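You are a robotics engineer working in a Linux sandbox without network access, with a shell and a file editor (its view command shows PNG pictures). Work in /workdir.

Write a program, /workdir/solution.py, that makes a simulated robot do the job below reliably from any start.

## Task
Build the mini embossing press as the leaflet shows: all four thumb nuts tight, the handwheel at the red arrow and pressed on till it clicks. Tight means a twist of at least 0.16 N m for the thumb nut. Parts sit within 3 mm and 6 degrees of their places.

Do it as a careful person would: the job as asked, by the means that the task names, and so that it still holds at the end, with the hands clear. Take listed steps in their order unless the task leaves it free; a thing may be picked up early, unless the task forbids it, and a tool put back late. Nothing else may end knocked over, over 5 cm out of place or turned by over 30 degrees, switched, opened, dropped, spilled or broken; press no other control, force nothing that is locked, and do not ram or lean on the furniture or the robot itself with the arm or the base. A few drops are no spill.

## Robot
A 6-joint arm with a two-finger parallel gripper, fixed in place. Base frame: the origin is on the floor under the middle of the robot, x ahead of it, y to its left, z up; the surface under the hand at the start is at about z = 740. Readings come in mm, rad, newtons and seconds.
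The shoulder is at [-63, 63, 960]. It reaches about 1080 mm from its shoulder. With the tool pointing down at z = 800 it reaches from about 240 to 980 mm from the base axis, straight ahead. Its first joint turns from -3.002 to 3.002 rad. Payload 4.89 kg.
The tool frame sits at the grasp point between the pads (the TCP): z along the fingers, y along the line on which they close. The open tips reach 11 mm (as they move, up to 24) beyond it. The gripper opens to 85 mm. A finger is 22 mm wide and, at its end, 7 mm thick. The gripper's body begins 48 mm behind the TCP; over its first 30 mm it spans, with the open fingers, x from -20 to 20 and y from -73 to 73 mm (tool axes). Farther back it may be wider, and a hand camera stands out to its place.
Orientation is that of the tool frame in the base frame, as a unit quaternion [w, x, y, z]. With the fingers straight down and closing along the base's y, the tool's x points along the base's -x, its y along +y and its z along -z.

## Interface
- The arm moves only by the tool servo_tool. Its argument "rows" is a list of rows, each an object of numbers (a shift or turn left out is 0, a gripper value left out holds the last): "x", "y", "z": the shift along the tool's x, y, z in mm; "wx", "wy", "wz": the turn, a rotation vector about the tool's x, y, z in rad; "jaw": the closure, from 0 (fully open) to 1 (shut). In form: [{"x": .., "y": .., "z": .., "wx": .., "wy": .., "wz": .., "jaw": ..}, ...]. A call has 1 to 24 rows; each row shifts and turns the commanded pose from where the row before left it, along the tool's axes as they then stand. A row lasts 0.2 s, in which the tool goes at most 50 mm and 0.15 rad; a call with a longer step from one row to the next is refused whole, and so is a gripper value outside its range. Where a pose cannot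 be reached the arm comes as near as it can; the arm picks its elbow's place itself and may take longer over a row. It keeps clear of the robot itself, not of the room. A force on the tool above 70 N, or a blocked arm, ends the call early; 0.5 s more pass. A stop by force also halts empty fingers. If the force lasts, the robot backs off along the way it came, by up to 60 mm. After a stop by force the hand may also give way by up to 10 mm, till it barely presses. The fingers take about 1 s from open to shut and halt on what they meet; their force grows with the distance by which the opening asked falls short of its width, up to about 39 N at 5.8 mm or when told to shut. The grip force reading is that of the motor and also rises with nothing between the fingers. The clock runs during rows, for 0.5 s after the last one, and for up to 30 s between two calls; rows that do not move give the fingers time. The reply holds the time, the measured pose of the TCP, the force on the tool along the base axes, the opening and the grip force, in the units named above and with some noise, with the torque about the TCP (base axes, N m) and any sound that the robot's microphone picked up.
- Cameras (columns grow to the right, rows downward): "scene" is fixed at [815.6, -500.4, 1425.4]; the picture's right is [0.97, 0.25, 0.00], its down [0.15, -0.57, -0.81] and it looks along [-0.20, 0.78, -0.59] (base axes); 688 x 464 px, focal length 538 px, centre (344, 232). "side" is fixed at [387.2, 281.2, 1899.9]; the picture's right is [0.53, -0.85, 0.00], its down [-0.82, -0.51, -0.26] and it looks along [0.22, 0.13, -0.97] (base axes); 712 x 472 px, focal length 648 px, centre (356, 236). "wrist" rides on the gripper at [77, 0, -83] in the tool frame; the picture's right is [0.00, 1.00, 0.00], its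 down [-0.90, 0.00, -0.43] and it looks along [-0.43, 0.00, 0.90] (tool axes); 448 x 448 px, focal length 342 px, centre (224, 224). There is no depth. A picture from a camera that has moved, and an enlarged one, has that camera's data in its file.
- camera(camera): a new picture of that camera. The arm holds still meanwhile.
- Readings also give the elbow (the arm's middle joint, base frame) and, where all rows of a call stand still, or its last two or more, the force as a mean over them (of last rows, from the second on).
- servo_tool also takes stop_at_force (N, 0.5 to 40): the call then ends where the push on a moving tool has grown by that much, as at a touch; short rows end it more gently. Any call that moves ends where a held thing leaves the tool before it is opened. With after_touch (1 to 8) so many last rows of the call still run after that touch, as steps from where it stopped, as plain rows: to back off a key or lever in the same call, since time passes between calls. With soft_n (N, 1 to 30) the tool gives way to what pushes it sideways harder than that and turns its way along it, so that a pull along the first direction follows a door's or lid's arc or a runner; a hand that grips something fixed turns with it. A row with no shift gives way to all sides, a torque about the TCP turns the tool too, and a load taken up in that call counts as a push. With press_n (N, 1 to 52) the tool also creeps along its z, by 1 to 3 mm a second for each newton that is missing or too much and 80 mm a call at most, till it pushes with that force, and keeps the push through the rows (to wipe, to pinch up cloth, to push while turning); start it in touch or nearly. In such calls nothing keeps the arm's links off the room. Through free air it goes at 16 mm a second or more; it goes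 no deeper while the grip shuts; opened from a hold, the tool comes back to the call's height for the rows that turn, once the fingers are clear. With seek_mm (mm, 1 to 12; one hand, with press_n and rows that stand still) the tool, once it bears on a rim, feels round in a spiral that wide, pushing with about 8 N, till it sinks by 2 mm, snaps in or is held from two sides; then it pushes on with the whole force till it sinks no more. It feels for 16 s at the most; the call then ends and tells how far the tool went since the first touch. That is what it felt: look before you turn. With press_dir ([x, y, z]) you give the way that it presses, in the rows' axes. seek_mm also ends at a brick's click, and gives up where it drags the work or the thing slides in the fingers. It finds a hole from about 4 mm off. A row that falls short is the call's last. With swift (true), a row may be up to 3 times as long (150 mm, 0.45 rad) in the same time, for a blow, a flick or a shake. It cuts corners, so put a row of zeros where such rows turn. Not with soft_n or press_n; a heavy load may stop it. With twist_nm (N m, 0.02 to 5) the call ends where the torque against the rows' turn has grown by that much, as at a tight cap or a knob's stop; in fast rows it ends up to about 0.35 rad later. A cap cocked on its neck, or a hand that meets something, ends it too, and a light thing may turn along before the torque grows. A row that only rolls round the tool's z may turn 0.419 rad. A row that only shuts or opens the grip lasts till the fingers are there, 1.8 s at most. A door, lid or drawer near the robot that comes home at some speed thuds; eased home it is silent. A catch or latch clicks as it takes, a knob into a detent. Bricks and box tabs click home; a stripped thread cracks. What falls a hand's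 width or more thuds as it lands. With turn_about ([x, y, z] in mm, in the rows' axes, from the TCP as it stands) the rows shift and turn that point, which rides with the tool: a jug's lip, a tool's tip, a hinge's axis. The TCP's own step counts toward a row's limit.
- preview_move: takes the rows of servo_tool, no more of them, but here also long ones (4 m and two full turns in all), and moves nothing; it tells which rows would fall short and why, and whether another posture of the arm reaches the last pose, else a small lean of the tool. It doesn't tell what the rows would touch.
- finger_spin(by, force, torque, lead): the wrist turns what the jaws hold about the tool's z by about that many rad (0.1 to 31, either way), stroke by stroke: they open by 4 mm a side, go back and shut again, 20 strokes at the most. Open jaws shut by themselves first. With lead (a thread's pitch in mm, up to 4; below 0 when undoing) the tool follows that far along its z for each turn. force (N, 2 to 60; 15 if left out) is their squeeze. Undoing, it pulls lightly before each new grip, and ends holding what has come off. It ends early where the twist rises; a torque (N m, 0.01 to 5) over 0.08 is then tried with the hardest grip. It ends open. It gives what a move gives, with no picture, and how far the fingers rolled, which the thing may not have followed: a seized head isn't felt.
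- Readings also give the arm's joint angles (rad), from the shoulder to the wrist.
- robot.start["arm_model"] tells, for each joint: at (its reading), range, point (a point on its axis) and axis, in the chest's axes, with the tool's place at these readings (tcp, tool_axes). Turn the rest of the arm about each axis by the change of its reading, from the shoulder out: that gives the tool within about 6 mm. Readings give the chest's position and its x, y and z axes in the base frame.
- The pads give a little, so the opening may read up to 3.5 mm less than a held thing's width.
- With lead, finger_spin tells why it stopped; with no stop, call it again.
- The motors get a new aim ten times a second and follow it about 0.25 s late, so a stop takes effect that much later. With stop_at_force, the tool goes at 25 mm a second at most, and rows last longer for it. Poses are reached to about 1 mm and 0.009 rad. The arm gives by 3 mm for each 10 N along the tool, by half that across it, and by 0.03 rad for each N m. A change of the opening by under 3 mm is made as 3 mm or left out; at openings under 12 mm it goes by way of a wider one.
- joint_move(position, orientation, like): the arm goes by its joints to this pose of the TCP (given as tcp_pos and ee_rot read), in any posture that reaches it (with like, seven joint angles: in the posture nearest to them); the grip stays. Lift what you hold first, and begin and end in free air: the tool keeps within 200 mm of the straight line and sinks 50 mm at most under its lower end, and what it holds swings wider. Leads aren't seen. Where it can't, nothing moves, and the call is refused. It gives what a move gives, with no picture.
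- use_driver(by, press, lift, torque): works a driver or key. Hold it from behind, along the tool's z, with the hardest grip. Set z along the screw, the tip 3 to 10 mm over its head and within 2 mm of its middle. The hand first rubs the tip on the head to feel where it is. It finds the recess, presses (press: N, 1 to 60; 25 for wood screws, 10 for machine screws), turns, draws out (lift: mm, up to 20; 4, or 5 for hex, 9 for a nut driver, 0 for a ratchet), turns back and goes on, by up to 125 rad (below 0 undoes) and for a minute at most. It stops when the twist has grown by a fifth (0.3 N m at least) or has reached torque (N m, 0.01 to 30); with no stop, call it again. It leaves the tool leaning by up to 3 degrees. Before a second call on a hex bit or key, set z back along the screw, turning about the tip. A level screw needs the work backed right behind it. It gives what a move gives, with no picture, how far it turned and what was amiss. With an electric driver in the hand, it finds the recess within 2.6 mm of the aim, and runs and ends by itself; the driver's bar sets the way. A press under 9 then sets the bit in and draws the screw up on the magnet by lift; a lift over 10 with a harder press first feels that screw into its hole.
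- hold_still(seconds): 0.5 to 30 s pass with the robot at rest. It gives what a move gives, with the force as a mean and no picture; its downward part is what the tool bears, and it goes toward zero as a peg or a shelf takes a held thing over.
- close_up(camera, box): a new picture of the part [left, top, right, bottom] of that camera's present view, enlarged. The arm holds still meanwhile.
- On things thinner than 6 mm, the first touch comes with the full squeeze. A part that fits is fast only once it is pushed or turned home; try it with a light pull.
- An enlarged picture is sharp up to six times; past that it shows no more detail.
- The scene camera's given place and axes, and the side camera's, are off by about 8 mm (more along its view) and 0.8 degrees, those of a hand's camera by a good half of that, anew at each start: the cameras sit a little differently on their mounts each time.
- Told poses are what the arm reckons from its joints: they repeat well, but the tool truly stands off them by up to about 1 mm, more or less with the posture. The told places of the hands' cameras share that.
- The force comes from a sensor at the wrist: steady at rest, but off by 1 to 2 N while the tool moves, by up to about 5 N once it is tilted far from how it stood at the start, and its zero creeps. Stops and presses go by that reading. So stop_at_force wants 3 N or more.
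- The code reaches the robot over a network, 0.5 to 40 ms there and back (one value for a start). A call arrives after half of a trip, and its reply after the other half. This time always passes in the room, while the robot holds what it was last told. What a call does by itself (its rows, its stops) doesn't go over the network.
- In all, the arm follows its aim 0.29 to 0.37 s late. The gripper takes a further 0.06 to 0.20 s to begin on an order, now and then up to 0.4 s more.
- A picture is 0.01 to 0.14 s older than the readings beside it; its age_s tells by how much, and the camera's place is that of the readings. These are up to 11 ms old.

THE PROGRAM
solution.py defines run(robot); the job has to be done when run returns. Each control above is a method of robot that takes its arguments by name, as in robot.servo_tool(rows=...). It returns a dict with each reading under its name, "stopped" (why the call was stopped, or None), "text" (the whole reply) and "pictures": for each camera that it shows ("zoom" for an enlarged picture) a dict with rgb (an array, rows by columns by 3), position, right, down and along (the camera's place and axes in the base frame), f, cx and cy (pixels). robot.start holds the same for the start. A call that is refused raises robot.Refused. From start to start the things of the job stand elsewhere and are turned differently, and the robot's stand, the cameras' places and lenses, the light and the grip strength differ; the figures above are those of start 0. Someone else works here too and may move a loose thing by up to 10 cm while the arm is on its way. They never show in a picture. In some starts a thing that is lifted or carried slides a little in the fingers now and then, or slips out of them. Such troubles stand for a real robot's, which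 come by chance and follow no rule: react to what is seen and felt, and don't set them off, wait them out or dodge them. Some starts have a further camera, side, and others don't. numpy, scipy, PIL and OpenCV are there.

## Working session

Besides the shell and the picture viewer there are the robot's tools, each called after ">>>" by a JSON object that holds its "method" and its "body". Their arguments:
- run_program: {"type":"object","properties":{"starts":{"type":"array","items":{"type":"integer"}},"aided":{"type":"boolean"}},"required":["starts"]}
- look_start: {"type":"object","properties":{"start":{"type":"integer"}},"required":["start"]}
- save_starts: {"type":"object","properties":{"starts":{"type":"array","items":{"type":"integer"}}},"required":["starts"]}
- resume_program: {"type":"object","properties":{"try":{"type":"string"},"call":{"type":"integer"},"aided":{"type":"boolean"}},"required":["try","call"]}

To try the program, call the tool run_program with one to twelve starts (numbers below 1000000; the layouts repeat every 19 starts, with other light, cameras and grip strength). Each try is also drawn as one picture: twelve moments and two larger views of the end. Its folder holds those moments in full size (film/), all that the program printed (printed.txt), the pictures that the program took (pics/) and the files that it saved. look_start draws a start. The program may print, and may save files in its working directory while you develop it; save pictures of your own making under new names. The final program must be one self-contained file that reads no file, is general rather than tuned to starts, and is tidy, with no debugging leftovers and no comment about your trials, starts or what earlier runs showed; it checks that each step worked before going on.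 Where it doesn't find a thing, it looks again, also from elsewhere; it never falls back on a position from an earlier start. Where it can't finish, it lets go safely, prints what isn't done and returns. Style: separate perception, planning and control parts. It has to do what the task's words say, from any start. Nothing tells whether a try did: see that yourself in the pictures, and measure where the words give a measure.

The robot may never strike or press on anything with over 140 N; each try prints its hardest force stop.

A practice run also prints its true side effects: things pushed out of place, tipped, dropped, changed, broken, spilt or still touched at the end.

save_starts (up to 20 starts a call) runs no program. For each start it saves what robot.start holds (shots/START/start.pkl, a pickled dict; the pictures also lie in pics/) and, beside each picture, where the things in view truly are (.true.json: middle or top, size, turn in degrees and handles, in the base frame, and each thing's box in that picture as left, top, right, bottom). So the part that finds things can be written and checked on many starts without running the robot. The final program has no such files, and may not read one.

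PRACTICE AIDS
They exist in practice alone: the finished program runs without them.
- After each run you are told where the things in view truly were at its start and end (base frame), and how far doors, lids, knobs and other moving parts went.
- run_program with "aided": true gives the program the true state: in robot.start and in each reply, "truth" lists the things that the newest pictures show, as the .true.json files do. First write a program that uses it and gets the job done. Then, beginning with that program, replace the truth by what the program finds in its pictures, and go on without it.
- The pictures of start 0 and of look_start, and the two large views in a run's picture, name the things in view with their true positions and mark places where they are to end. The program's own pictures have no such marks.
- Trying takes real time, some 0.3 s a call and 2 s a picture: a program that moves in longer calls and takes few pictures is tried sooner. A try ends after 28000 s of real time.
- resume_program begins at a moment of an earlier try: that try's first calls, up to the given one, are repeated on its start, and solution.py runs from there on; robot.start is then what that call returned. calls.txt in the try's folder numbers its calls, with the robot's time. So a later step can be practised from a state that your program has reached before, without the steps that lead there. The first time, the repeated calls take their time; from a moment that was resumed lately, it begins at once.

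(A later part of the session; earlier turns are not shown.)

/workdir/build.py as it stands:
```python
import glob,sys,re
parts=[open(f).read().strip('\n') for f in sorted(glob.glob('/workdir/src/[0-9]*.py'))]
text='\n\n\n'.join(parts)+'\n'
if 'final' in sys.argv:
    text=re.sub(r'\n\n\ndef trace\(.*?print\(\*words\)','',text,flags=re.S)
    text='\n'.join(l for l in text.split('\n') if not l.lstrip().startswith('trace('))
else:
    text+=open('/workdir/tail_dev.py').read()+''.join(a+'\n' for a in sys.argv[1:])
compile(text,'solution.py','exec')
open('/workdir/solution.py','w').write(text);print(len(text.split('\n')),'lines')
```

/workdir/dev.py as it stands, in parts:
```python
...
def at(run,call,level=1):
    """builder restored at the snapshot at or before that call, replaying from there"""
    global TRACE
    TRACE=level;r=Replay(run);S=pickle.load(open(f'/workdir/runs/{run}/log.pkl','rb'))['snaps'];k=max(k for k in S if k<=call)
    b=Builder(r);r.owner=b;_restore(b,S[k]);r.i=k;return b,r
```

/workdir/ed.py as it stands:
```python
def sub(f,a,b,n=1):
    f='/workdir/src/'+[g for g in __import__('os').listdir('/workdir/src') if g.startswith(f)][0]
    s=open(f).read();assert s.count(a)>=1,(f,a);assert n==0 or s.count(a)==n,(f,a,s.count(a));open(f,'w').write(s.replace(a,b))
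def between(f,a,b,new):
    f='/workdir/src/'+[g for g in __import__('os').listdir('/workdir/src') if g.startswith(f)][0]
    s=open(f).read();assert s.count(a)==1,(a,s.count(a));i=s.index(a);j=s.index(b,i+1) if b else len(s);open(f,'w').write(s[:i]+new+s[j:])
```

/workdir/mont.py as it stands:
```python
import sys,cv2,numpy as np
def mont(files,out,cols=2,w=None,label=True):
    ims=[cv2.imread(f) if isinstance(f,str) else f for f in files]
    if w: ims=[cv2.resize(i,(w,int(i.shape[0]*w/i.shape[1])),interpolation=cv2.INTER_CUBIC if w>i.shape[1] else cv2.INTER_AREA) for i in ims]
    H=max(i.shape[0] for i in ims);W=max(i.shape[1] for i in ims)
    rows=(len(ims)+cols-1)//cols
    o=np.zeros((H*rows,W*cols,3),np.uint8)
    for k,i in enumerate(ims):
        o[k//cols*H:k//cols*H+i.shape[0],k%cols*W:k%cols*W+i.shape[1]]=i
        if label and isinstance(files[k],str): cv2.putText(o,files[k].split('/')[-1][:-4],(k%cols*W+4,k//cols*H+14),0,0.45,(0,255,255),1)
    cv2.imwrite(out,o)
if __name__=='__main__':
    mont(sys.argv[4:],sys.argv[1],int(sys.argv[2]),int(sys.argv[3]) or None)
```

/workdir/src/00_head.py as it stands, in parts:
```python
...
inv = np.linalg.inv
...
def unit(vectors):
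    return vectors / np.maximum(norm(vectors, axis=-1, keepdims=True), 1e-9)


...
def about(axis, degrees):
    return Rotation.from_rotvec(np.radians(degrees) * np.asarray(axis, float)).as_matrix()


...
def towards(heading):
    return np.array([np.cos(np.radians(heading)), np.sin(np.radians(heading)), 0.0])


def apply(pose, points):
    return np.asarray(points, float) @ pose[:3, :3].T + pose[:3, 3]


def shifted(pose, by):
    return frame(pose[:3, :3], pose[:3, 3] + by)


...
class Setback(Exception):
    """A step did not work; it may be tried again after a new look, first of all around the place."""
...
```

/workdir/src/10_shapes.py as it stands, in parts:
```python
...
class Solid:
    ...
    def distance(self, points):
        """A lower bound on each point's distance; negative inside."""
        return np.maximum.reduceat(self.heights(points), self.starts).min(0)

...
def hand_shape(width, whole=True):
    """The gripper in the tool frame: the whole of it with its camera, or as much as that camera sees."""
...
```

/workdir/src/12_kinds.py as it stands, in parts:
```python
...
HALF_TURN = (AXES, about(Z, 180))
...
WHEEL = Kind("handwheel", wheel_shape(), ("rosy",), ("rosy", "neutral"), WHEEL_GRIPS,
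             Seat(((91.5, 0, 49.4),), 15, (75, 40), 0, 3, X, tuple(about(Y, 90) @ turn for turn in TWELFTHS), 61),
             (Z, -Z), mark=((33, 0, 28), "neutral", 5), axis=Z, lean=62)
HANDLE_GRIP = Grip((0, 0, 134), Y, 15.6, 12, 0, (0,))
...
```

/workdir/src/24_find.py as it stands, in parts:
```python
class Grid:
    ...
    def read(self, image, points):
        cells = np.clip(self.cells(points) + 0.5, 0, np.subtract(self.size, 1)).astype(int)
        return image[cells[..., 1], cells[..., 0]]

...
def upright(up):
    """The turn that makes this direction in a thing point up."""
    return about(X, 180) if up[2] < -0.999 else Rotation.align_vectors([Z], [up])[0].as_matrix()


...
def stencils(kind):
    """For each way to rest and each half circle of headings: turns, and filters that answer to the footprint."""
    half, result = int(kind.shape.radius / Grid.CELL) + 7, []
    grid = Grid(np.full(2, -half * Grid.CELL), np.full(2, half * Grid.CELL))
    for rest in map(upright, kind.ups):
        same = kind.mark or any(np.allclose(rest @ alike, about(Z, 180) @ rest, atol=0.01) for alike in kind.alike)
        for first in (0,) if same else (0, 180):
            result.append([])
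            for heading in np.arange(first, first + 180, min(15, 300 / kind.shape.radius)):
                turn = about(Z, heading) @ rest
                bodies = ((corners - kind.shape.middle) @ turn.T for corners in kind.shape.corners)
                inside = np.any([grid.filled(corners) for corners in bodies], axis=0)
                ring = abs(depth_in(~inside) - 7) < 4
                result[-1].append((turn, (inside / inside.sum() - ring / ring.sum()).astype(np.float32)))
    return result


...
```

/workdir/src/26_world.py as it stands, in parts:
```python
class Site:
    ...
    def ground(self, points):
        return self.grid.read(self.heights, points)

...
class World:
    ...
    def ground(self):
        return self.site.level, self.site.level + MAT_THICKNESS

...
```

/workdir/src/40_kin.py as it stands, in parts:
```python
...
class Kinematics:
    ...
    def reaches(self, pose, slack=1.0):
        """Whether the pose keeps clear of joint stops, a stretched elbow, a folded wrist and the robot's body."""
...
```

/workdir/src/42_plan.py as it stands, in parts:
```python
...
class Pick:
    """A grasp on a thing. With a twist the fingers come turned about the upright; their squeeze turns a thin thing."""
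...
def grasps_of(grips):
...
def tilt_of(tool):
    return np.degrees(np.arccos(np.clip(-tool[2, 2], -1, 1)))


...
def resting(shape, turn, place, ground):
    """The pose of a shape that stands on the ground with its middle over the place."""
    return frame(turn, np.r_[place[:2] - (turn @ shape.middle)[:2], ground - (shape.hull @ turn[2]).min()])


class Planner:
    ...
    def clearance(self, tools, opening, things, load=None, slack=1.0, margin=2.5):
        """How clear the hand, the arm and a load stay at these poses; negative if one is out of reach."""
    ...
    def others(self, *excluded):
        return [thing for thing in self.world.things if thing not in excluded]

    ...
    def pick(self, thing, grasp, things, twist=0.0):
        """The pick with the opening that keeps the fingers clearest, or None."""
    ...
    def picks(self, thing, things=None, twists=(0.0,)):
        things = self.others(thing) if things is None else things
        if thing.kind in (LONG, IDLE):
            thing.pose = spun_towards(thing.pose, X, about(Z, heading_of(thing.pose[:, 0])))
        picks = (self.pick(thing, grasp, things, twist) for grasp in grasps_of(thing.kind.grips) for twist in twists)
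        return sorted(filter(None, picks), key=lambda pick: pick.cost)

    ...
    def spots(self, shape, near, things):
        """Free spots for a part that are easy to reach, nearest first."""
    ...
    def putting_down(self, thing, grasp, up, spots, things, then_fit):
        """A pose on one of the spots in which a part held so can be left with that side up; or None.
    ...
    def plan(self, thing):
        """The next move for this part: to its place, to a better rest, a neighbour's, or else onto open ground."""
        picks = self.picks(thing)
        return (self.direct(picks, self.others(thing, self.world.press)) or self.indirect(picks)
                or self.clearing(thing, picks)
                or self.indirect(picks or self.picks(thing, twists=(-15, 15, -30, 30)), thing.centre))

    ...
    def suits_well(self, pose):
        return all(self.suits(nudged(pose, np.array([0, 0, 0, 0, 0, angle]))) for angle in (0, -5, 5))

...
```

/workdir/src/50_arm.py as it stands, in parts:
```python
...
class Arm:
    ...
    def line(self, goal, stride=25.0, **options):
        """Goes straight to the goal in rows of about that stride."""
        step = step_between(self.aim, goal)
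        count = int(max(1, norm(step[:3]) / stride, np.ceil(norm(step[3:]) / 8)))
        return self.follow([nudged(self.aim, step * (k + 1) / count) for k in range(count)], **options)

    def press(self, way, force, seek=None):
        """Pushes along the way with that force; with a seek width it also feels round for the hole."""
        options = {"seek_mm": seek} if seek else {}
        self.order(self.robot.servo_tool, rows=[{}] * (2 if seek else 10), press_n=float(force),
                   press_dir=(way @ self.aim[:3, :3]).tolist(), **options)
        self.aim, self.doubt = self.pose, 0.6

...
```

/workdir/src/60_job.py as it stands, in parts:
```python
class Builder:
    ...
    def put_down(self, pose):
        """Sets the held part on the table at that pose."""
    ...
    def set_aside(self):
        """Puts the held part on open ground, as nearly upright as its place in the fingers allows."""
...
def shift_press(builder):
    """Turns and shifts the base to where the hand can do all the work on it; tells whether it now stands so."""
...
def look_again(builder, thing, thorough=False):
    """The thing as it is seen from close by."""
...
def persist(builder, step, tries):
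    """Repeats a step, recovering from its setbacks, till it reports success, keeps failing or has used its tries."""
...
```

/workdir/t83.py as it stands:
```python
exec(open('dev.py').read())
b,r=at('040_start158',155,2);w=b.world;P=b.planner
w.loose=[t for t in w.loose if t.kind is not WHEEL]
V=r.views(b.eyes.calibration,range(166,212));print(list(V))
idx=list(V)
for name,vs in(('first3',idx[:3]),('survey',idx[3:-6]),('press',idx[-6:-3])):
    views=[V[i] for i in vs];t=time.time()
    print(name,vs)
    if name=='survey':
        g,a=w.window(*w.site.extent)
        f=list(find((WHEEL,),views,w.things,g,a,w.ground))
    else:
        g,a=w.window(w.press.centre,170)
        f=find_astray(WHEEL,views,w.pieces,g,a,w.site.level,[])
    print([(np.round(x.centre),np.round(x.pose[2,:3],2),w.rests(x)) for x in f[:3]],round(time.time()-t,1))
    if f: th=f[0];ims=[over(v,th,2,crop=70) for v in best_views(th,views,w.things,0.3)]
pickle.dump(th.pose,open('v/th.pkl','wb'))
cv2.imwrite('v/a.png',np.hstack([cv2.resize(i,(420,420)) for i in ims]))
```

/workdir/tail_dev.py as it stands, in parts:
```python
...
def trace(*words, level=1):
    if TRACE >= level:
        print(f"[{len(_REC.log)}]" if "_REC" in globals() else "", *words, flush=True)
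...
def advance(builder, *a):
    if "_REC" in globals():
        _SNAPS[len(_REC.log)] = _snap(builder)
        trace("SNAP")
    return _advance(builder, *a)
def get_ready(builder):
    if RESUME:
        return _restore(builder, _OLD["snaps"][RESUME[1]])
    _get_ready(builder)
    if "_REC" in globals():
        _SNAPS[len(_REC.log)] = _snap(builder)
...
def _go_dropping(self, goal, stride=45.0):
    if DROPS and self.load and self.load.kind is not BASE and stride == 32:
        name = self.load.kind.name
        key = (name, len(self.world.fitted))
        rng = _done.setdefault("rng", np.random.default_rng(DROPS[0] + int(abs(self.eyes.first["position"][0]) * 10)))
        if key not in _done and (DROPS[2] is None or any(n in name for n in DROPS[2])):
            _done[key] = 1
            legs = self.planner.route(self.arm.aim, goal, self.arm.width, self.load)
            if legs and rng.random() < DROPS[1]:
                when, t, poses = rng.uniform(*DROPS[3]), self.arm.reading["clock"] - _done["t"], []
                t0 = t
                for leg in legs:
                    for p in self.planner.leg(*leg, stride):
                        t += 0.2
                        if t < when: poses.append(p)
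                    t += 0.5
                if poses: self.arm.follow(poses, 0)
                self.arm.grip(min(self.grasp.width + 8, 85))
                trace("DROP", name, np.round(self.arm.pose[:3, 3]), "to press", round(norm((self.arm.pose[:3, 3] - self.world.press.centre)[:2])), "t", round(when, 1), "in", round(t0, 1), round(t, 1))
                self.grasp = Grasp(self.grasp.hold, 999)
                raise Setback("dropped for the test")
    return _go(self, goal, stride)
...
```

View /workdir/v/a.png

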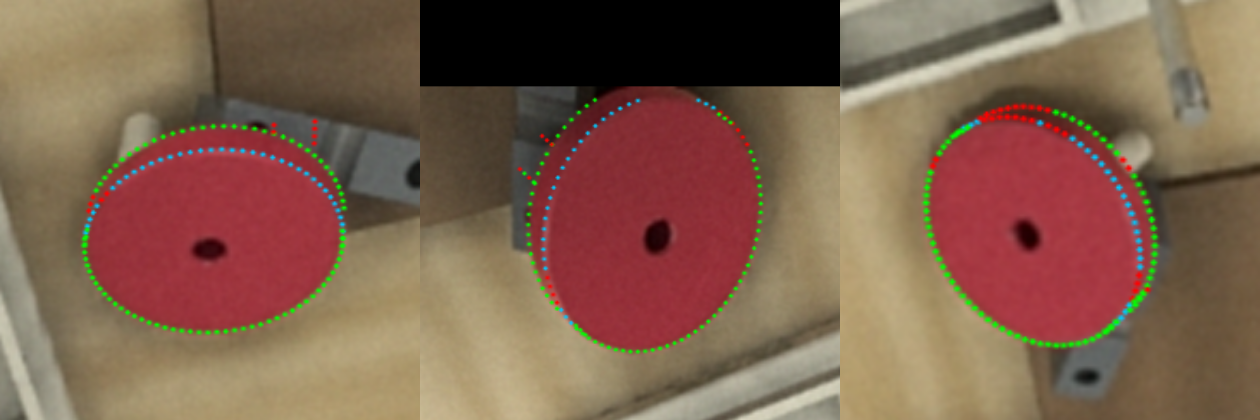

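```bash
cd /workdir && python - <<'E'
from ed import *
sub('12','(Z, -Z), mark=((33, 0, 28)','(Z, unit(0.62 * towards(70) - Z)), mark=((33, 0, 28)')
sub('24','''        same = kind.mark or any(np.allclose(rest @ alike, about(Z, 180) @ rest, atol=0.01) for alike in kind.alike)
''','''        alikes = HALF_TURN if kind.mark else kind.alike
        same = any(np.allclose(rest @ alike, about(Z, 180) @ rest, atol=0.01) for alike in alikes)
''')
E
grep -n 'lean=62' src/12_kinds.py; python t83.py 2>&1 | cut -c1-150 | grep -v guess | tail; cat > t84.py <<'E'
exec(open('dev.py').read())
b,r=at('039_start158',610,1);w=b.world;P=b.planner
print([t.kind.name for t in w.loose],w.press.centre)
wheel=next(t for t in w.loose if t.kind is WHEEL)
t=time.time();p=P.plan(wheel);print('normal',p.pick.grasp.width,p.cost,p.fitted,round(time.time()-t,1))
rng=np.random.default_rng(0)
for k in range(16):
    spot=P.spots(WHEEL.shape,w.press.centre+rng.uniform(100,300)*towards(rng.uniform(0,360)),[w.press])[0]
    h=k*22.5
    wheel.pose=resting(WHEEL.shape,about(Z,h)@upright(WHEEL.ups[1]),spot,w.site.ground(spot))
    t=time.time();p=P.plan(wheel)
    print(h,spot,len(P.picks(wheel)),p and (p.pick.grasp.width,round(tilt_of(p.pick.tool)),round(p.cost,1),p.fitted,np.round(p.goal[2,:3],2),np.round(p.goal[:3,3])),round(time.time()-t,1))
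E
python t84.py
```

```text
99:             (Z, unit(0.62 * towards(70) - Z)), mark=((33, 0, 28), "neutral", 5), axis=Z, lean=62)
[168, 170, 172, 174, 176, 178, 180, 182, 184, 186, 188, 190, 192, 194, 196, 198, 200, 203, 205, 207, 210]
first3 [168, 170, 172]
[] 0.1
survey [174, 176, 178, 180, 182, 184, 186, 188, 190, 192, 194, 196]
[(array([600., 489., 758.]), array([ 0.6 , -0.15, -0.79]), np.True_)] 1.6
press [198, 200, 203]
[(array([599., 489., 759.]), array([ 0.6 , -0.16, -0.78]), np.True_), (array([599., 489., 759.]), array([ 0.6 , -0.16, -0.78]), np.True_), (array([599
['handwheel'] [708.49 406.86 808.7 ]
normal 23.6 19.66391340328021 True 0.4
0.0 [480. 528.] 26 (79.5, 44, np.float64(58.4), False, array([0.36, 0.62, 0.69]), array([479., 540., 776.])) 1.1
22.5 [816. 192.] 31 (79.5, 44, np.float64(58.4), False, array([0.36, 0.62, 0.69]), array([819., 180., 776.])) 1.2
45.0 [816. 192.] 28 (79.5, 44, np.float64(58.4), False, array([0.36, 0.62, 0.69]), array([819., 180., 776.])) 1.0
67.5 [732. 136.] 32 (79.5, 44, np.float64(58.4), False, array([0.36, 0.62, 0.69]), array([739., 146., 776.])) 1.1
90.0 [816. 192.] 27 (79.5, 46, np.float64(58.6), False, array([0.  , 0.72, 0.69]), array([819., 180., 776.])) 0.8
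112.5 [816. 192.] 18 (79.5, 5, np.float64(37.8), False, array([ 0.18,  0.5 , -0.85]), array([751.,  51., 777.])) 0.6
135.0 [816. 192.] 19 (79.5, 29, np.float64(62.1), False, array([0.44, 0.76, 0.48]), array([820., 178., 782.])) 0.6
157.5 [480. 500.] 24 (79.5, 5, np.float64(37.8), False, array([ 0.18,  0.5 , -0.85]), array([543., 310., 769.])) 1.0
180.0 [508. 276.] 30 (79.5, 44, np.float64(58.4), False, array([0.36, 0.62, 0.69]), array([511., 288., 768.])) 1.1
202.5 [480. 500.] 31 (79.5, 44, np.float64(58.4), False, array([0.36, 0.62, 0.69]), array([479., 512., 776.])) 1.1
225.0 [816. 192.] 31 (79.5, 44, np.float64(58.4), False, array([0.36, 0.62, 0.69]), array([819., 180., 776.])) 1.0
247.5 [564. 220.] 30 (79.5, 44, np.float64(58.4), False, array([0.36, 0.62, 0.69]), array([575., 225., 768.])) 1.0
270.0 [480. 528.] 30 (79.5, 44, np.float64(58.4), False, array([0.36, 0.62, 0.69]), array([479., 540., 776.])) 1.0
292.5 [816. 192.] 15 (79.5, 44, np.float64(58.4), False, array([0.36, 0.62, 0.69]), array([819., 180., 776.])) 0.6
315.0 [564. 220.] 23 (79.5, 44, np.float64(58.4), False, array([0.36, 0.62, 0.69]), array([575., 225., 768.])) 0.9
337.5 [480. 528.] 26 (79.5, 44, np.float64(58.4), False, array([0.36, 0.62, 0.69]), array([479., 540., 776.])) 0.9
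```

```bash
cd /workdir && cat >> tail_dev.py <<'E'
FLIP = 0  # so many times: the wheel is laid on its face, and then has to be brought back upright
_build2 = build
def build(builder):
    if not FLIP:
        return _build2(builder)
    world, planner = builder.world, builder.planner
    get_ready(builder)
    if not planner.suits_well(world.press.pose):
        persist(builder, lambda _: shift_press(builder), 4)
    world.due = lambda: WHEEL
    rng = np.random.default_rng(int(abs(builder.eyes.first["position"][0]) * 10))
    def spoil(setbacks):
        wheel = look_again(builder, next(t for t in world.loose if t.kind is WHEEL))
        if wheel.pose[2, 2] < 0:
            return True
        things = planner.others(wheel)
        for pick in [p for p in planner.picks(wheel) if p.grasp.width > 70 and tilt_of(p.tool) > 40 and abs(p.tool[2, 1]) < 0.2]:
            for spot in planner.spots(WHEEL.shape, world.press.centre + rng.uniform(150, 300) * towards(rng.uniform(0, 360)), things)[:6]:
                for heading in rng.uniform(0, 360, 8):
                    for side in (1, -1):
                        turn = about(Z, heading) @ about(pick.tool[:3, 1], side * 100) @ wheel.pose[:3, :3]
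                        pose = resting(WHEEL.shape, turn, spot, world.site.ground(spot))
                        tool = pose @ inv(pick.grasp.hold)
                        if tilt_of(tool) < 60 and planner.clearance([shifted(tool, k * Z) for k in (0, 30, 60)], 85, things, slack=2) > 2:
                            trace("SPOIL", np.round(spot), round(tilt_of(pick.tool)), round(tilt_of(tool)))
                            builder.pick(pick); builder.put_down(pose)
                            return True
        raise Setback("cannot spoil")
    class Done(BaseException): pass
    def fit(goal): raise Done()
    builder.fit = fit
    for n in range(FLIP):
        if not persist(builder, spoil, 3): break
        try:
            persist(builder, lambda setbacks: advance(builder, WHEEL, setbacks), 14)
            print("FLIP", n, False); break
        except Done:
            print("FLIP", n, True, builder.grasp.width); builder.set_aside()
E
python build.py FLIP=3
```

```text
2769 lines
```

>>> {"method": "run_program", "body": {"starts": [162,163,168,161]}}

```text
start 162: the program ran to its end; ended at 111 s after 61 calls; force stops 0; side effects: none; picture: runs/041_start162/film.png
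truly, at the start (base frame, mm): press base middle [631.0, 413.0, 801.0], turned -130.0 degrees; foot bearing middle [339.0, 363.0, 763.0], turned 83.0 degrees; foot bearing middle [527.0, 524.0, 765.0], turned 50.0 degrees; double bearing middle [357.0, 518.0, 765.0], turned -13.0 degrees; double bearing middle [476.0, 676.0, 762.0], turned -59.0 degrees; bearing cap middle [394.0, 425.0, 757.0], turned 101.0 degrees; bearing cap middle [534.0, 632.0, 749.0], turned -179.0 degrees; long drive roller middle [667.0, 54.0, 763.0], turned 41.0 degrees; short idle roller middle [700.0, 103.0, 763.0], turned 41.0 degrees; feed table middle [799.0, 269.0, 779.0], turned -49.0 degrees; feed table middle [944.0, 310.0, 771.0], turned -51.0 degrees; handle plate middle [729.0, 181.0, 776.0], turned -49.0 degrees; thumb nut middle [199.0, 508.0, 751.0], turned -44.0 degrees; thumb nut middle [292.0, 579.0, 755.0], turned -134.0 degrees; thumb nut middle [329.0, 609.0, 755.0], turned -47.0 degrees; thumb nut middle [386.0, 647.0, 755.0], turned 26.0 degrees
truly, at the end (base frame, mm): press base middle [631.0, 413.0, 801.0], turned -130.0 degrees; foot bearing middle [339.0, 363.0, 763.0], turned 83.0 degrees; foot bearing middle [527.0, 524.0, 765.0], turned 50.0 degrees; double bearing middle [357.0, 518.0, 765.0], turned -13.0 degrees; double bearing middle [476.0, 676.0, 762.0], turned -59.0 degrees; bearing cap middle [394.0, 425.0, 757.0], turned 101.0 degrees; bearing cap middle [534.0, 632.0, 749.0], turned -179.0 degrees; long drive roller middle [667.0, 54.0, 763.0], turned 41.0 degrees; short idle roller middle [700.0, 103.0, 763.0], turned 41.0 degrees; feed table middle [799.0, 269.0, 779.0], turned -49.0 degrees; feed table middle [944.0, 310.0, 771.0], turned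 -51.0 degrees; handle plate middle [729.0, 181.0, 776.0], turned -49.0 degrees; thumb nut middle [199.0, 508.0, 751.0], turned -44.0 degrees; thumb nut middle [292.0, 579.0, 755.0], turned -134.0 degrees; thumb nut middle [329.0, 609.0, 755.0], turned -47.0 degrees; thumb nut middle [386.0, 647.0, 755.0], turned 26.0 degrees
Setback: cannot spoil.
Setback: cannot spoil.
Setback: cannot spoil.
Not fitted: 2 x foot bearing, 1 x long drive roller, 2 x feed table, 2 x double bearing, 1 x short idle roller, 2 x bearing cap, 1 x handle plate, 4 x thumb nut, 1 x handwheel.
real s 128 cpu 44 calls 61 pictures 30

start 163: the program ran to its end; ended at 150 s after 81 calls; force stops 0; side effects: none; picture: runs/041_start163/film.png
truly, at the start (base frame, mm): press base middle [764.0, 471.0, 801.0], turned -130.0 degrees; foot bearing middle [420.0, 439.0, 765.0], turned 7.0 degrees; foot bearing middle [596.0, 611.0, 765.0], turned -132.0 degrees; double bearing middle [425.0, 529.0, 765.0], turned -44.0 degrees; double bearing middle [549.0, 736.0, 762.0], turned 111.0 degrees; bearing cap middle [508.0, 632.0, 757.0], turned -144.0 degrees; bearing cap middle [654.0, 695.0, 749.0], turned 57.0 degrees; long drive roller middle [774.0, 116.0, 763.0], turned 45.0 degrees; short idle roller middle [803.0, 167.0, 763.0], turned 45.0 degrees; feed table middle [891.0, 339.0, 779.0], turned -45.0 degrees; feed table middle [1011.0, 246.0, 779.0], turned 120.0 degrees; handle plate middle [827.0, 247.0, 776.0], turned -45.0 degrees; thumb nut middle [320.0, 631.0, 755.0], turned 44.0 degrees; thumb nut middle [389.0, 634.0, 755.0], turned 137.0 degrees; thumb nut middle [410.0, 683.0, 755.0], turned -134.0 degrees; thumb nut middle [527.0, 792.0, 747.0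], turned -55.0 degrees
truly, at the end (base frame, mm): press base middle [729.0, 460.0, 801.0], turned -130.0 degrees; foot bearing middle [420.0, 439.0, 765.0], turned 7.0 degrees; foot bearing middle [596.0, 611.0, 765.0], turned -132.0 degrees; double bearing middle [425.0, 529.0, 765.0], turned -44.0 degrees; double bearing middle [549.0, 736.0, 762.0], turned 111.0 degrees; bearing cap middle [508.0, 632.0, 757.0], turned -144.0 degrees; bearing cap middle [654.0, 695.0, 749.0], turned 57.0 degrees; long drive roller middle [774.0, 116.0, 763.0], turned 45.0 degrees; short idle roller middle [803.0, 167.0, 763.0], turned 45.0 degrees; feed table middle [891.0, 339.0, 779.0], turned -45.0 degrees; feed table middle [1011.0, 246.0, 779.0], turned 120.0 degrees; handle plate middle [827.0, 247.0, 776.0], turned -45.0 degrees; thumb nut middle [320.0, 631.0, 755.0], turned 44.0 degrees; thumb nut middle [389.0, 634.0, 755.0], turned 137.0 degrees; thumb nut middle [410.0, 683.0, 755.0], turned -134.0 degrees; thumb nut middle [527.0, 792.0, 747.0], turned -55.0 degrees
Setback: cannot spoil.
Setback: cannot spoil.
Setback: cannot spoil.
Not fitted: 2 x foot bearing, 1 x long drive roller, 2 x feed table, 2 x double bearing, 1 x short idle roller, 2 x bearing cap, 1 x handle plate, 4 x thumb nut, 1 x handwheel.
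real s 153 cpu 49 calls 81 pictures 34

start 168: the program ran to its end; ended at 112 s after 63 calls; force stops 0; side effects: none; picture: runs/041_start168/film.png
truly, at the start (base frame, mm): press base middle [671.0, 423.0, 801.0], turned -125.0 degrees; foot bearing middle [433.0, 455.0, 765.0], turned -153.0 degrees; foot bearing middle [525.0, 531.0, 765.0], turned 59.0 degrees; double bearing middle [331.0, 440.0, 765.0], turned 92.0 degrees; double bearing middle [593.0, 614.0, 757.0], turned -24.0 degrees; bearing cap middle [387.0, 360.0, 757.0], turned -1.0 degrees; bearing cap middle [494.0, 638.0, 755.0], turned 175.0 degrees; long drive roller middle [683.0, 48.0, 763.0], turned 44.0 degrees; short idle roller middle [714.0, 99.0, 763.0], turned 44.0 degrees; feed table middle [772.0, 306.0, 779.0], turned -114.0 degrees; feed table middle [949.0, 165.0, 779.0], turned -114.0 degrees; handle plate middle [739.0, 179.0, 776.0], turned -46.0 degrees; thumb nut middle [249.0, 451.0, 752.0], turned 144.0 degrees; thumb nut middle [303.0, 571.0, 755.0], turned -135.0 degrees; thumb nut middle [355.0, 658.0, 755.0], turned 148.0 degrees; thumb nut middle [411.0, 675.0, 755.0], turned 150.0 degrees
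truly, at the end (base frame, mm): press base middle [671.0, 423.0, 801.0], turned -125.0 degrees; foot bearing middle [433.0, 455.0, 765.0], turned -153.0 degrees; foot bearing middle [525.0, 531.0, 765.0], turned 59.0 degrees; double bearing middle [331.0, 440.0, 765.0], turned 92.0 degrees; double bearing middle [593.0, 614.0, 757.0], turned -24.0 degrees; bearing cap middle [387.0, 360.0, 757.0], turned -1.0 degrees; bearing cap middle [494.0, 638.0, 755.0], turned 175.0 degrees; long drive roller middle [683.0, 48.0, 763.0], turned 44.0 degrees; short idle roller middle [714.0, 99.0, 763.0], turned 44.0 degrees; feed table middle [772.0, 306.0, 779.0], turned -114.0 degrees; feed table middle [949.0, 165.0, 779.0], turned -114.0 degrees; handle plate middle [739.0, 179.0, 776.0], turned -46.0 degrees; thumb nut middle [249.0, 451.0, 752.0], turned 144.0 degrees; thumb nut middle [303.0, 571.0, 755.0], turned -135.0 degrees; thumb nut middle [355.0, 658.0, 755.0], turned 148.0 degrees; thumb nut middle [411.0, 675.0, 755.0], turned 150.0 degrees
Setback: cannot spoil.
Setback: cannot spoil.
Setback: cannot spoil.
Not fitted: 2 x foot bearing, 1 x long drive roller, 2 x feed table, 2 x double bearing, 1 x short idle roller, 2 x bearing cap, 1 x handle plate, 4 x thumb nut, 1 x handwheel.
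real s 130 cpu 46 calls 63 pictures 31

start 161: the program ran to its end; ended at 144 s after 75 calls; force stops 0; side effects: none; picture: runs/041_start161/film.png
truly, at the start (base frame, mm): press base middle [762.0, 565.0, 801.0], turned -40.0 degrees; foot bearing middle [433.0, 534.0, 765.0], turned -34.0 degrees; foot bearing middle [642.0, 736.0, 757.0], turned 55.0 degrees; double bearing middle [431.0, 604.0, 765.0], turned -45.0 degrees; double bearing middle [556.0, 864.0, 757.0], turned 8.0 degrees; bearing cap middle [401.0, 653.0, 757.0], turned 98.0 degrees; bearing cap middle [485.0, 743.0, 757.0], turned -45.0 degrees; long drive roller middle [750.0, 190.0, 763.0], turned 45.0 degrees; short idle roller middle [780.0, 241.0, 763.0], turned 45.0 degrees; feed table middle [869.0, 413.0, 779.0], turned -45.0 degrees; feed table middle [1033.0, 320.0, 777.0], turned -157.0 degrees; handle plate middle [805.0, 321.0, 776.0], turned -45.0 degrees; thumb nut middle [273.0, 642.0, 749.0], turned -174.0 degrees; thumb nut middle [373.0, 713.0, 755.0], turned -135.0 degrees; thumb nut middle [420.0, 745.0, 755.0], turned 163.0 degrees; thumb nut middle [464.0, 803.0, 755.0], turned -135.0 degrees
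truly, at the end (base frame, mm): press base middle [680.0, 529.0, 801.0], turned -130.0 degrees; foot bearing middle [433.0, 534.0, 765.0], turned -34.0 degrees; foot bearing middle [642.0, 736.0, 757.0], turned 55.0 degrees; double bearing middle [431.0, 604.0, 765.0], turned -45.0 degrees; double bearing middle [556.0, 864.0, 757.0], turned 8.0 degrees; bearing cap middle [401.0, 653.0, 757.0], turned 98.0 degrees; bearing cap middle [485.0, 743.0, 757.0], turned -45.0 degrees; long drive roller middle [750.0, 190.0, 763.0], turned 45.0 degrees; short idle roller middle [780.0, 241.0, 763.0], turned 45.0 degrees; feed table middle [869.0, 413.0, 779.0], turned -45.0 degrees; feed table middle [1033.0, 320.0, 777.0], turned -157.0 degrees; handle plate middle [805.0, 321.0, 776.0], turned -45.0 degrees; thumb nut middle [273.0, 642.0, 749.0], turned -174.0 degrees; thumb nut middle [373.0, 713.0, 755.0], turned -135.0 degrees; thumb nut middle [420.0, 745.0, 755.0], turned 163.0 degrees; thumb nut middle [464.0, 803.0, 755.0], turned -135.0 degrees
Setback: cannot spoil.
Setback: cannot spoil.
Setback: cannot spoil.
Not fitted: 2 x foot bearing, 1 x long drive roller, 2 x feed table, 2 x double bearing, 1 x short idle roller, 2 x bearing cap, 1 x handle plate, 4 x thumb nut, 1 x handwheel.
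real s 145 cpu 47 calls 75 pictures 31
```

```bash
cd /workdir && python - <<'E'
s=open('tail_dev.py').read()
s=s.replace("if p.grasp.width > 70 and tilt_of(p.tool) > 40 and abs(p.tool[2, 1]) < 0.2]","if p.grasp.width < 70]")
s=s.replace("side * 100) @ wheel","side * 97) @ wheel").replace("if tilt_of(tool) < 60 and planner.clearance([shifted(tool, k * Z) for k in (0, 30, 60)], 85, things, slack=2) > 2:","if tilt_of(tool) < 72 and planner.clearance([shifted(tool, k * Z) for k in (0, 30, 60)], 40, things, slack=2) > 2:")
s=s.replace("builder.pick(pick); builder.put_down(pose)","builder.pick(pick); builder.put_down(pose); builder.arm.line(shifted(builder.arm.aim, 30 * Z))")
open('tail_dev.py','w').write(s)
E
cat > t85.py <<'E'
exec(open('dev.py').read())
b,r=at('039_start162',60,1);world=b.world;planner=b.planner;rng=np.random.default_rng(0)
wheel=next(t for t in world.loose if t.kind is WHEEL);things=planner.others(wheel);n=0
for pick in [p for p in planner.picks(wheel) if p.grasp.width < 70][:3]:
    for spot in planner.spots(WHEEL.shape, world.press.centre + rng.uniform(150, 300) * towards(rng.uniform(0, 360)), things)[:6]:
        for heading in rng.uniform(0, 360, 8):
            for side in (1, -1):
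                turn = about(Z, heading) @ about(pick.tool[:3, 1], side * 97) @ wheel.pose[:3, :3]
                pose = resting(WHEEL.shape, turn, spot, world.site.ground(spot))
                tool = pose @ inv(pick.grasp.hold)
                if tilt_of(tool) < 72 and planner.clearance([shifted(tool, k * Z) for k in (0, 30, 60)], 40, things, slack=2) > 2: n+=1
print(n)
E
python t85.py; python build.py FLIP=3
```

```text
7
2769 lines
```

>>> {"method": "run_program", "body": {"starts": [162,163,168]}}

```text
start 162: the program ran to its end; ended at 564 s after 271 calls; force stops 0; side effects: ep wheel on the floor; picture: runs/042_start162/film.png
truly, at the start (base frame, mm): press base middle [631.0, 413.0, 801.0], turned -130.0 degrees; foot bearing middle [339.0, 363.0, 763.0], turned 83.0 degrees; foot bearing middle [527.0, 524.0, 765.0], turned 50.0 degrees; double bearing middle [357.0, 518.0, 765.0], turned -13.0 degrees; double bearing middle [476.0, 676.0, 762.0], turned -59.0 degrees; bearing cap middle [394.0, 425.0, 757.0], turned 101.0 degrees; bearing cap middle [534.0, 632.0, 749.0], turned -179.0 degrees; long drive roller middle [667.0, 54.0, 763.0], turned 41.0 degrees; short idle roller middle [700.0, 103.0, 763.0], turned 41.0 degrees; feed table middle [799.0, 269.0, 779.0], turned -49.0 degrees; feed table middle [944.0, 310.0, 771.0], turned -51.0 degrees; handle plate middle [729.0, 181.0, 776.0], turned -49.0 degrees; thumb nut middle [199.0, 508.0, 751.0], turned -44.0 degrees; thumb nut middle [292.0, 579.0, 755.0], turned -134.0 degrees; thumb nut middle [329.0, 609.0, 755.0], turned -47.0 degrees; thumb nut middle [386.0, 647.0, 755.0], turned 26.0 degrees
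truly, at the end (base frame, mm): press base middle [631.0, 413.0, 801.0], turned -130.0 degrees; foot bearing middle [339.0, 363.0, 763.0], turned 84.0 degrees; foot bearing middle [527.0, 525.0, 765.0], turned 50.0 degrees; double bearing middle [357.0, 519.0, 765.0], turned -13.0 degrees; double bearing middle [476.0, 676.0, 762.0], turned -59.0 degrees; bearing cap middle [394.0, 425.0, 757.0], turned 101.0 degrees; bearing cap middle [534.0, 632.0, 749.0], turned -179.0 degrees; long drive roller middle [667.0, 54.0, 763.0], turned 41.0 degrees; short idle roller middle [700.0, 103.0, 763.0], turned 41.0 degrees; feed table middle [799.0, 269.0, 779.0], turned -49.0 degrees; feed table middle [944.0, 310.0, 771.0], turned -51.0 degrees; handle plate middle [729.0, 181.0, 776.0], turned -49.0 degrees; thumb nut middle [199.0, 508.0, 751.0], turned -44.0 degrees; thumb nut middle [292.0, 580.0, 755.0], turned -134.0 degrees; thumb nut middle [329.0, 610.0, 755.0], turned -47.0 degrees; thumb nut middle [386.0, 647.0, 755.0], turned 26.0 degrees
Setback: the handwheel is not where it was.
Setback: no handwheel is in sight.
Setback: no handwheel is in sight.
Setback: no handwheel is in sight.
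Setback: no handwheel is in sight.
Setback: no handwheel is in sight.
Setback: no handwheel is in sight.
FLIP 0 False
Not fitted: 2 x foot bearing, 1 x long drive roller, 2 x feed table, 2 x double bearing, 1 x short idle roller, 2 x bearing cap, 1 x handle plate, 4 x thumb nut, 1 x handwheel.
real s 503 cpu 212 calls 271 pictures 124

start 163: the program ran to its end; ended at 477 s after 273 calls; force stops 0; side effects: none; picture: runs/042_start163/film.png
truly, at the start (base frame, mm): press base middle [764.0, 471.0, 801.0], turned -130.0 degrees; foot bearing middle [420.0, 439.0, 765.0], turned 7.0 degrees; foot bearing middle [596.0, 611.0, 765.0], turned -132.0 degrees; double bearing middle [425.0, 529.0, 765.0], turned -44.0 degrees; double bearing middle [549.0, 736.0, 762.0], turned 111.0 degrees; bearing cap middle [508.0, 632.0, 757.0], turned -144.0 degrees; bearing cap middle [654.0, 695.0, 749.0], turned 57.0 degrees; long drive roller middle [774.0, 116.0, 763.0], turned 45.0 degrees; short idle roller middle [803.0, 167.0, 763.0], turned 45.0 degrees; feed table middle [891.0, 339.0, 779.0], turned -45.0 degrees; feed table middle [1011.0, 246.0, 779.0], turned 120.0 degrees; handle plate middle [827.0, 247.0, 776.0], turned -45.0 degrees; thumb nut middle [320.0, 631.0, 755.0], turned 44.0 degrees; thumb nut middle [389.0, 634.0, 755.0], turned 137.0 degrees; thumb nut middle [410.0, 683.0, 755.0], turned -134.0 degrees; thumb nut middle [527.0, 792.0, 747.0], turned -55.0 degrees
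truly, at the end (base frame, mm): press base middle [729.0, 460.0, 801.0], turned -130.0 degrees; foot bearing middle [418.0, 439.0, 765.0], turned 3.0 degrees; foot bearing middle [596.0, 611.0, 765.0], turned -132.0 degrees; double bearing middle [425.0, 529.0, 765.0], turned -44.0 degrees; double bearing middle [549.0, 736.0, 762.0], turned 111.0 degrees; bearing cap middle [508.0, 632.0, 757.0], turned -144.0 degrees; bearing cap middle [654.0, 695.0, 749.0], turned 57.0 degrees; long drive roller middle [774.0, 116.0, 763.0], turned 45.0 degrees; short idle roller middle [803.0, 167.0, 763.0], turned 45.0 degrees; feed table middle [891.0, 339.0, 779.0], turned -45.0 degrees; feed table middle [1011.0, 246.0, 779.0], turned 120.0 degrees; handle plate middle [827.0, 247.0, 776.0], turned -45.0 degrees; thumb nut middle [320.0, 631.0, 755.0], turned 44.0 degrees; thumb nut middle [389.0, 634.0, 755.0], turned 137.0 degrees; thumb nut middle [410.0, 683.0, 755.0], turned -134.0 degrees; thumb nut middle [527.0, 792.0, 747.0], turned -55.0 degrees
Setback: the handwheel is not where it was.
FLIP 0 True 79.5
Setback: the handwheel is not where it was.
FLIP 1 True 23.6
Setback: the handwheel is not where it was.
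FLIP 2 True 79.5
Not fitted: 2 x foot bearing, 1 x long drive roller, 2 x feed table, 2 x double bearing, 1 x short idle roller, 2 x bearing cap, 1 x handle plate, 4 x thumb nut, 1 x handwheel.
real s 369 cpu 105 calls 273 pictures 96

start 168: the program ran to its end; ended at 619 s after 365 calls; force stops 0; side effects: none; picture: runs/042_start168/film.png
truly, at the start (base frame, mm): press base middle [671.0, 423.0, 801.0], turned -125.0 degrees; foot bearing middle [433.0, 455.0, 765.0], turned -153.0 degrees; foot bearing middle [525.0, 531.0, 765.0], turned 59.0 degrees; double bearing middle [331.0, 440.0, 765.0], turned 92.0 degrees; double bearing middle [593.0, 614.0, 757.0], turned -24.0 degrees; bearing cap middle [387.0, 360.0, 757.0], turned -1.0 degrees; bearing cap middle [494.0, 638.0, 755.0], turned 175.0 degrees; long drive roller middle [683.0, 48.0, 763.0], turned 44.0 degrees; short idle roller middle [714.0, 99.0, 763.0], turned 44.0 degrees; feed table middle [772.0, 306.0, 779.0], turned -114.0 degrees; feed table middle [949.0, 165.0, 779.0], turned -114.0 degrees; handle plate middle [739.0, 179.0, 776.0], turned -46.0 degrees; thumb nut middle [249.0, 451.0, 752.0], turned 144.0 degrees; thumb nut middle [303.0, 571.0, 755.0], turned -135.0 degrees; thumb nut middle [355.0, 658.0, 755.0], turned 148.0 degrees; thumb nut middle [411.0, 675.0, 755.0], turned 150.0 degrees
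truly, at the end (base frame, mm): press base middle [671.0, 423.0, 801.0], turned -125.0 degrees; foot bearing middle [433.0, 455.0, 765.0], turned -153.0 degrees; foot bearing middle [525.0, 531.0, 765.0], turned 60.0 degrees; double bearing middle [331.0, 440.0, 765.0], turned 92.0 degrees; double bearing middle [593.0, 614.0, 757.0], turned -24.0 degrees; bearing cap middle [387.0, 360.0, 757.0], turned -1.0 degrees; bearing cap middle [494.0, 638.0, 755.0], turned 175.0 degrees; long drive roller middle [683.0, 48.0, 763.0], turned 44.0 degrees; short idle roller middle [714.0, 99.0, 763.0], turned 44.0 degrees; feed table middle [772.0, 306.0, 779.0], turned -114.0 degrees; feed table middle [949.0, 164.0, 779.0], turned -114.0 degrees; handle plate middle [739.0, 179.0, 776.0], turned -46.0 degrees; thumb nut middle [249.0, 451.0, 752.0], turned 144.0 degrees; thumb nut middle [303.0, 571.0, 755.0], turned -135.0 degrees; thumb nut middle [355.0, 658.0, 755.0], turned 148.0 degrees; thumb nut middle [411.0, 675.0, 755.0], turned 150.0 degrees
Setback: the handwheel is not where it was.
Setback: the handwheel is not where it was.
FLIP 0 False
Not fitted: 2 x foot bearing, 1 x long drive roller, 2 x feed table, 2 x double bearing, 1 x short idle roller, 2 x bearing cap, 1 x handle plate, 4 x thumb nut, 1 x handwheel.
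real s 486 cpu 145 calls 365 pictures 120
```

```bash
cd /workdir; for d in runs/042*; do echo == $d; grep -E 'SPOIL|FLIP|handwheel \[|astray|Setback|sought; missing \[.+\]|shove|heard|width' $d/trace.txt | sed 's/  */ /g; s/array//g' | cut -c1-125 | head -32; done
```

```text
== runs/042_start162
[52] SPOIL [452. 584.] 30 67
[58] width 24.0 of 23.6
[76] heard: thud
[78] heard: thud
[79] astray handwheel []
Setback: the handwheel is not where it was.
[114] astray handwheel []
[121] astray handwheel []
[121] sought; missing ['handwheel']
Setback: no handwheel is in sight.
[150] astray handwheel []
[150] sought; missing ['handwheel']
Setback: no handwheel is in sight.
[181] astray handwheel []
[181] sought; missing ['handwheel']
Setback: no handwheel is in sight.
[210] astray handwheel []
[210] sought; missing ['handwheel']
Setback: no handwheel is in sight.
[239] astray handwheel []
[239] sought; missing ['handwheel']
Setback: no handwheel is in sight.
[270] astray handwheel []
[270] sought; missing ['handwheel']
Setback: no handwheel is in sight.
FLIP 0 False
== runs/042_start163
[56] width 63.2 of 63.4
[72] SPOIL [564. 360.] 30 67
[78] width 23.9 of 23.6
[97] heard: thud
[100] astray handwheel []
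Setback: the handwheel is not where it was.
[110] handwheel [442. 425. 764.] [ 0.69 -0.24 -0.68] tilt 44 w 79.5 85 cost 31.6 fit [92. 0. 49.]
[116] width 79.3 of 79.5
FLIP 0 True 79.5
[133] SPOIL [564. 360.] 30 67
[139] width 23.9 of 23.6
[152] heard: thud
[156] astray handwheel []
Setback: the handwheel is not where it was.
[166] handwheel [563. 488. 760.] [-0.11 -0.01 0.99] tilt 24 w 23.6 36 cost 18.9 fit [92. 0. 49.]
[172] width 23.9 of 23.6
FLIP 1 True 23.6
[188] SPOIL [592. 332.] 30 67
[194] width 23.9 of 23.6
[207] heard: thud
[210] astray handwheel []
Setback: the handwheel is not where it was.
[245] astray handwheel [(([613., 419., 778.]), ([-0.71, 0.71, -0.01]), np.False_)]
[249] handwheel [613. 419. 779.] [-0.16 0.99 -0.01] tilt 21 w 79.5 85 cost 29.2 fit [92. 0. 49.]
[257] width 79.6 of 79.5
FLIP 2 True 79.5
== runs/042_start168
[54] SPOIL [480. 304.] 30 67
Setback: the handwheel is not where it was.
[69] SPOIL [508. 304.] 30 67
[76] width 24.1 of 23.6
[93] heard: thud
[96] astray handwheel []
Setback: the handwheel is not where it was.
[106] handwheel [577. 314. 750.] [ 0.15 0.07 -0.99] tilt 9 w 79.5 85 cost 38.4 put [388. 553. 777.]
[112] width 79.9 of 79.5
[128] handwheel [401. 558. 758.] [ 0.12 0.13 -0.98] tilt 6 w 79.5 85 cost 38.3 put [250. 689. 769.]
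[134] width 79.2 of 79.5
[148] handwheel [258. 701. 750.] [ 0.1 0.09 -0.99] tilt 8 w 79.5 85 cost 38.3 put [112. 632. 769.]
[154] width 79.5 of 79.5
[168] handwheel [118. 647. 750.] [ 0.15 0.02 -0.99] tilt 12 w 79.5 85 cost 38.4 put [226. 743. 769.]
[174] width 79.5 of 79.5
[188] handwheel [228. 760. 750.] [ 0.07 0.12 -0.99] tilt 7 w 79.5 85 cost 38.3 put [169. 604. 769.]
[194] width 79.5 of 79.5
[208] handwheel [175. 619. 750.] [ 0.15 -0.01 -0.99] tilt 13 w 79.5 85 cost 38.5 put [259. 760. 769.]
[214] width 78.8 of 79.5
[228] handwheel [254. 746. 750.] [ 0.14 0. -0.99] tilt 13 w 79.5 85 cost 38.5 put [141. 632. 769.]
[234] width 78.8 of 79.5
[248] handwheel [146. 646. 750.] [ 0.09 0.11 -0.99] tilt 7 w 79.5 85 cost 38.3 put [254. 744. 769.]
[254] width 78.8 of 79.5
[268] handwheel [258. 758. 750.] [ 0.06 -0.13 -0.99] tilt 21 w 79.5 85 cost 38.9 put [147. 648. 769.]
[274] width 79.9 of 79.5
[288] handwheel [142. 640. 750.] [ 0.14 -0.01 -0.99] tilt 13 w 79.5 85 cost 38.5 put [258. 760. 769.]
[294] width 79.5 of 79.5
[308] handwheel [254. 746. 750.] [ 0.14 -0.03 -0.99] tilt 15 w 79.5 85 cost 38.6 put [147. 648. 769.]
[314] width 79.2 of 79.5
[328] handwheel [141. 634. 750.] [ 0.14 -0. -0.99] tilt 13 w 79.5 85 cost 38.5 put [258. 760. 769.]
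[334] width 79.2 of 79.5
[348] handwheel [254. 746. 750.] [ 0.14 -0.03 -0.99] tilt 15 w 79.5 85 cost 38.6 put [147. 648. 769.]
```

```bash
cd /workdir && python - <<'E'
from ed import *
sub('12','(Z, unit(0.62 * towards(70) - Z)), mark','(Z, unit(0.15 * X - Z)), mark')
E
cat > t86.py <<'E'
exec(open('dev.py').read())
b,r=at('042_start168',125,1);w=b.world;P=b.planner
wheel=next(t for t in w.loose if t.kind is WHEEL)
wheel.pose=resting(WHEEL.shape,about(Z,40)@upright(WHEEL.ups[1]),np.array([577,314.]),w.site.level)
picks=P.picks(wheel)
print(sorted((round(tilt_of(p.tool)),round(tilt_of(inv(p.grasp.hold))),round(p.cost,1)) for p in picks))
for g in grasps_of(WHEEL.grips[6:7]):
    tool=Pick(wheel,g).tool
    if 40<tilt_of(tool)<62:
        print(round(tilt_of(tool)),round(tilt_of(inv(g.hold))),round(tool[2,0],2),P.kinematics.reaches(tool),wheel.shape.solid.distance(apply(inv(g.hold),hand_shape(82).skin)).min(),P.clearance([tool],80,[]),P.clearance([tool],85,[wheel]))
E
python t86.py
```

```text
[(6, 165, np.float64(27.8)), (9, 165, np.float64(27.9)), (9, 165, np.float64(27.9)), (9, 180, np.float64(27.8)), (9, 180, np.float64(27.9)), (13, 165, np.float64(28.0)), (13, 165, np.float64(28.0)), (21, 150, np.float64(28.5)), (21, 150, np.float64(28.5)), (23, 150, np.float64(28.6)), (23, 150, np.float64(28.6)), (23, 150, np.float64(28.6)), (27, 150, np.float64(28.9)), (27, 150, np.float64(28.9)), (27, 150, np.float64(28.9)), (27, 150, np.float64(28.9)), (36, 135, np.float64(29.9)), (36, 135, np.float64(29.9)), (38, 135, np.float64(30.0)), (38, 135, np.float64(30.0)), (38, 135, np.float64(30.0)), (41, 135, np.float64(30.5)), (41, 135, np.float64(30.5)), (41, 135, np.float64(30.5)), (41, 135, np.float64(30.5)), (51, 120, np.float64(32.0)), (53, 120, np.float64(32.2)), (56, 120, np.float64(32.8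)), (56, 120, np.float64(32.8)), (60, 120, np.float64(34.4))]
46 135 0.7 True 1.0745544 5.725264874161439 2.1763499
46 135 -0.7 True 1.0745544 5.725264874161439 2.1763499
60 120 0.86 False 1.1583633 -1.0 -1.0
60 120 -0.86 False 1.1583633 -1.0 -1.0
60 120 -0.86 True 1.1583633 -70.70846223907279 -70.70846223907279
60 120 0.86 True 1.1583633 5.875168407193769 2.1843479
46 135 -0.7 True 1.0745544 -6.705846988648773 -6.705846988648773
46 135 0.7 True 1.0745544 5.725264874161439 2.1763499
```

```bash
cd /workdir && cat > t86.py <<'E'
exec(open('dev.py').read())
for call in (125,145,185):
    b,r=at('042_start168',call,1);w=b.world;P=b.planner
    wheel=next(t for t in w.loose if t.kind is WHEEL);print(wheel.centre,wheel.pose[2,:3])
    picks=P.picks(wheel);things=P.others(wheel);spots=P.spots(wheel.shape,wheel.centre,things)
    for p in picks:
        if tilt_of(inv(p.grasp.hold))<125:
            print(round(tilt_of(p.tool)),P.putting_down(wheel,p.grasp,Z,spots[:10],things,3) is not None,P.putting_down(wheel,p.grasp,Z,spots[:10],[],3) is not None)
    p=P.plan(wheel);print(p.goal[2,:3])
E
python t86.py
```

```text
[396.29 555.91 761.55] [ 0.18  0.5  -0.85]
29 True True
29 False False
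44 False False
[0.44 0.76 0.48]
[256.04 695.37 753.81] [ 0.18  0.49 -0.85]
29 False False
31 False False
31 True True
46 False False
[0.   0.87 0.48]
[228.15 752.51 754.28] [ 0.18  0.5  -0.85]
31 False False
[ 0.15  0.   -0.99]
```

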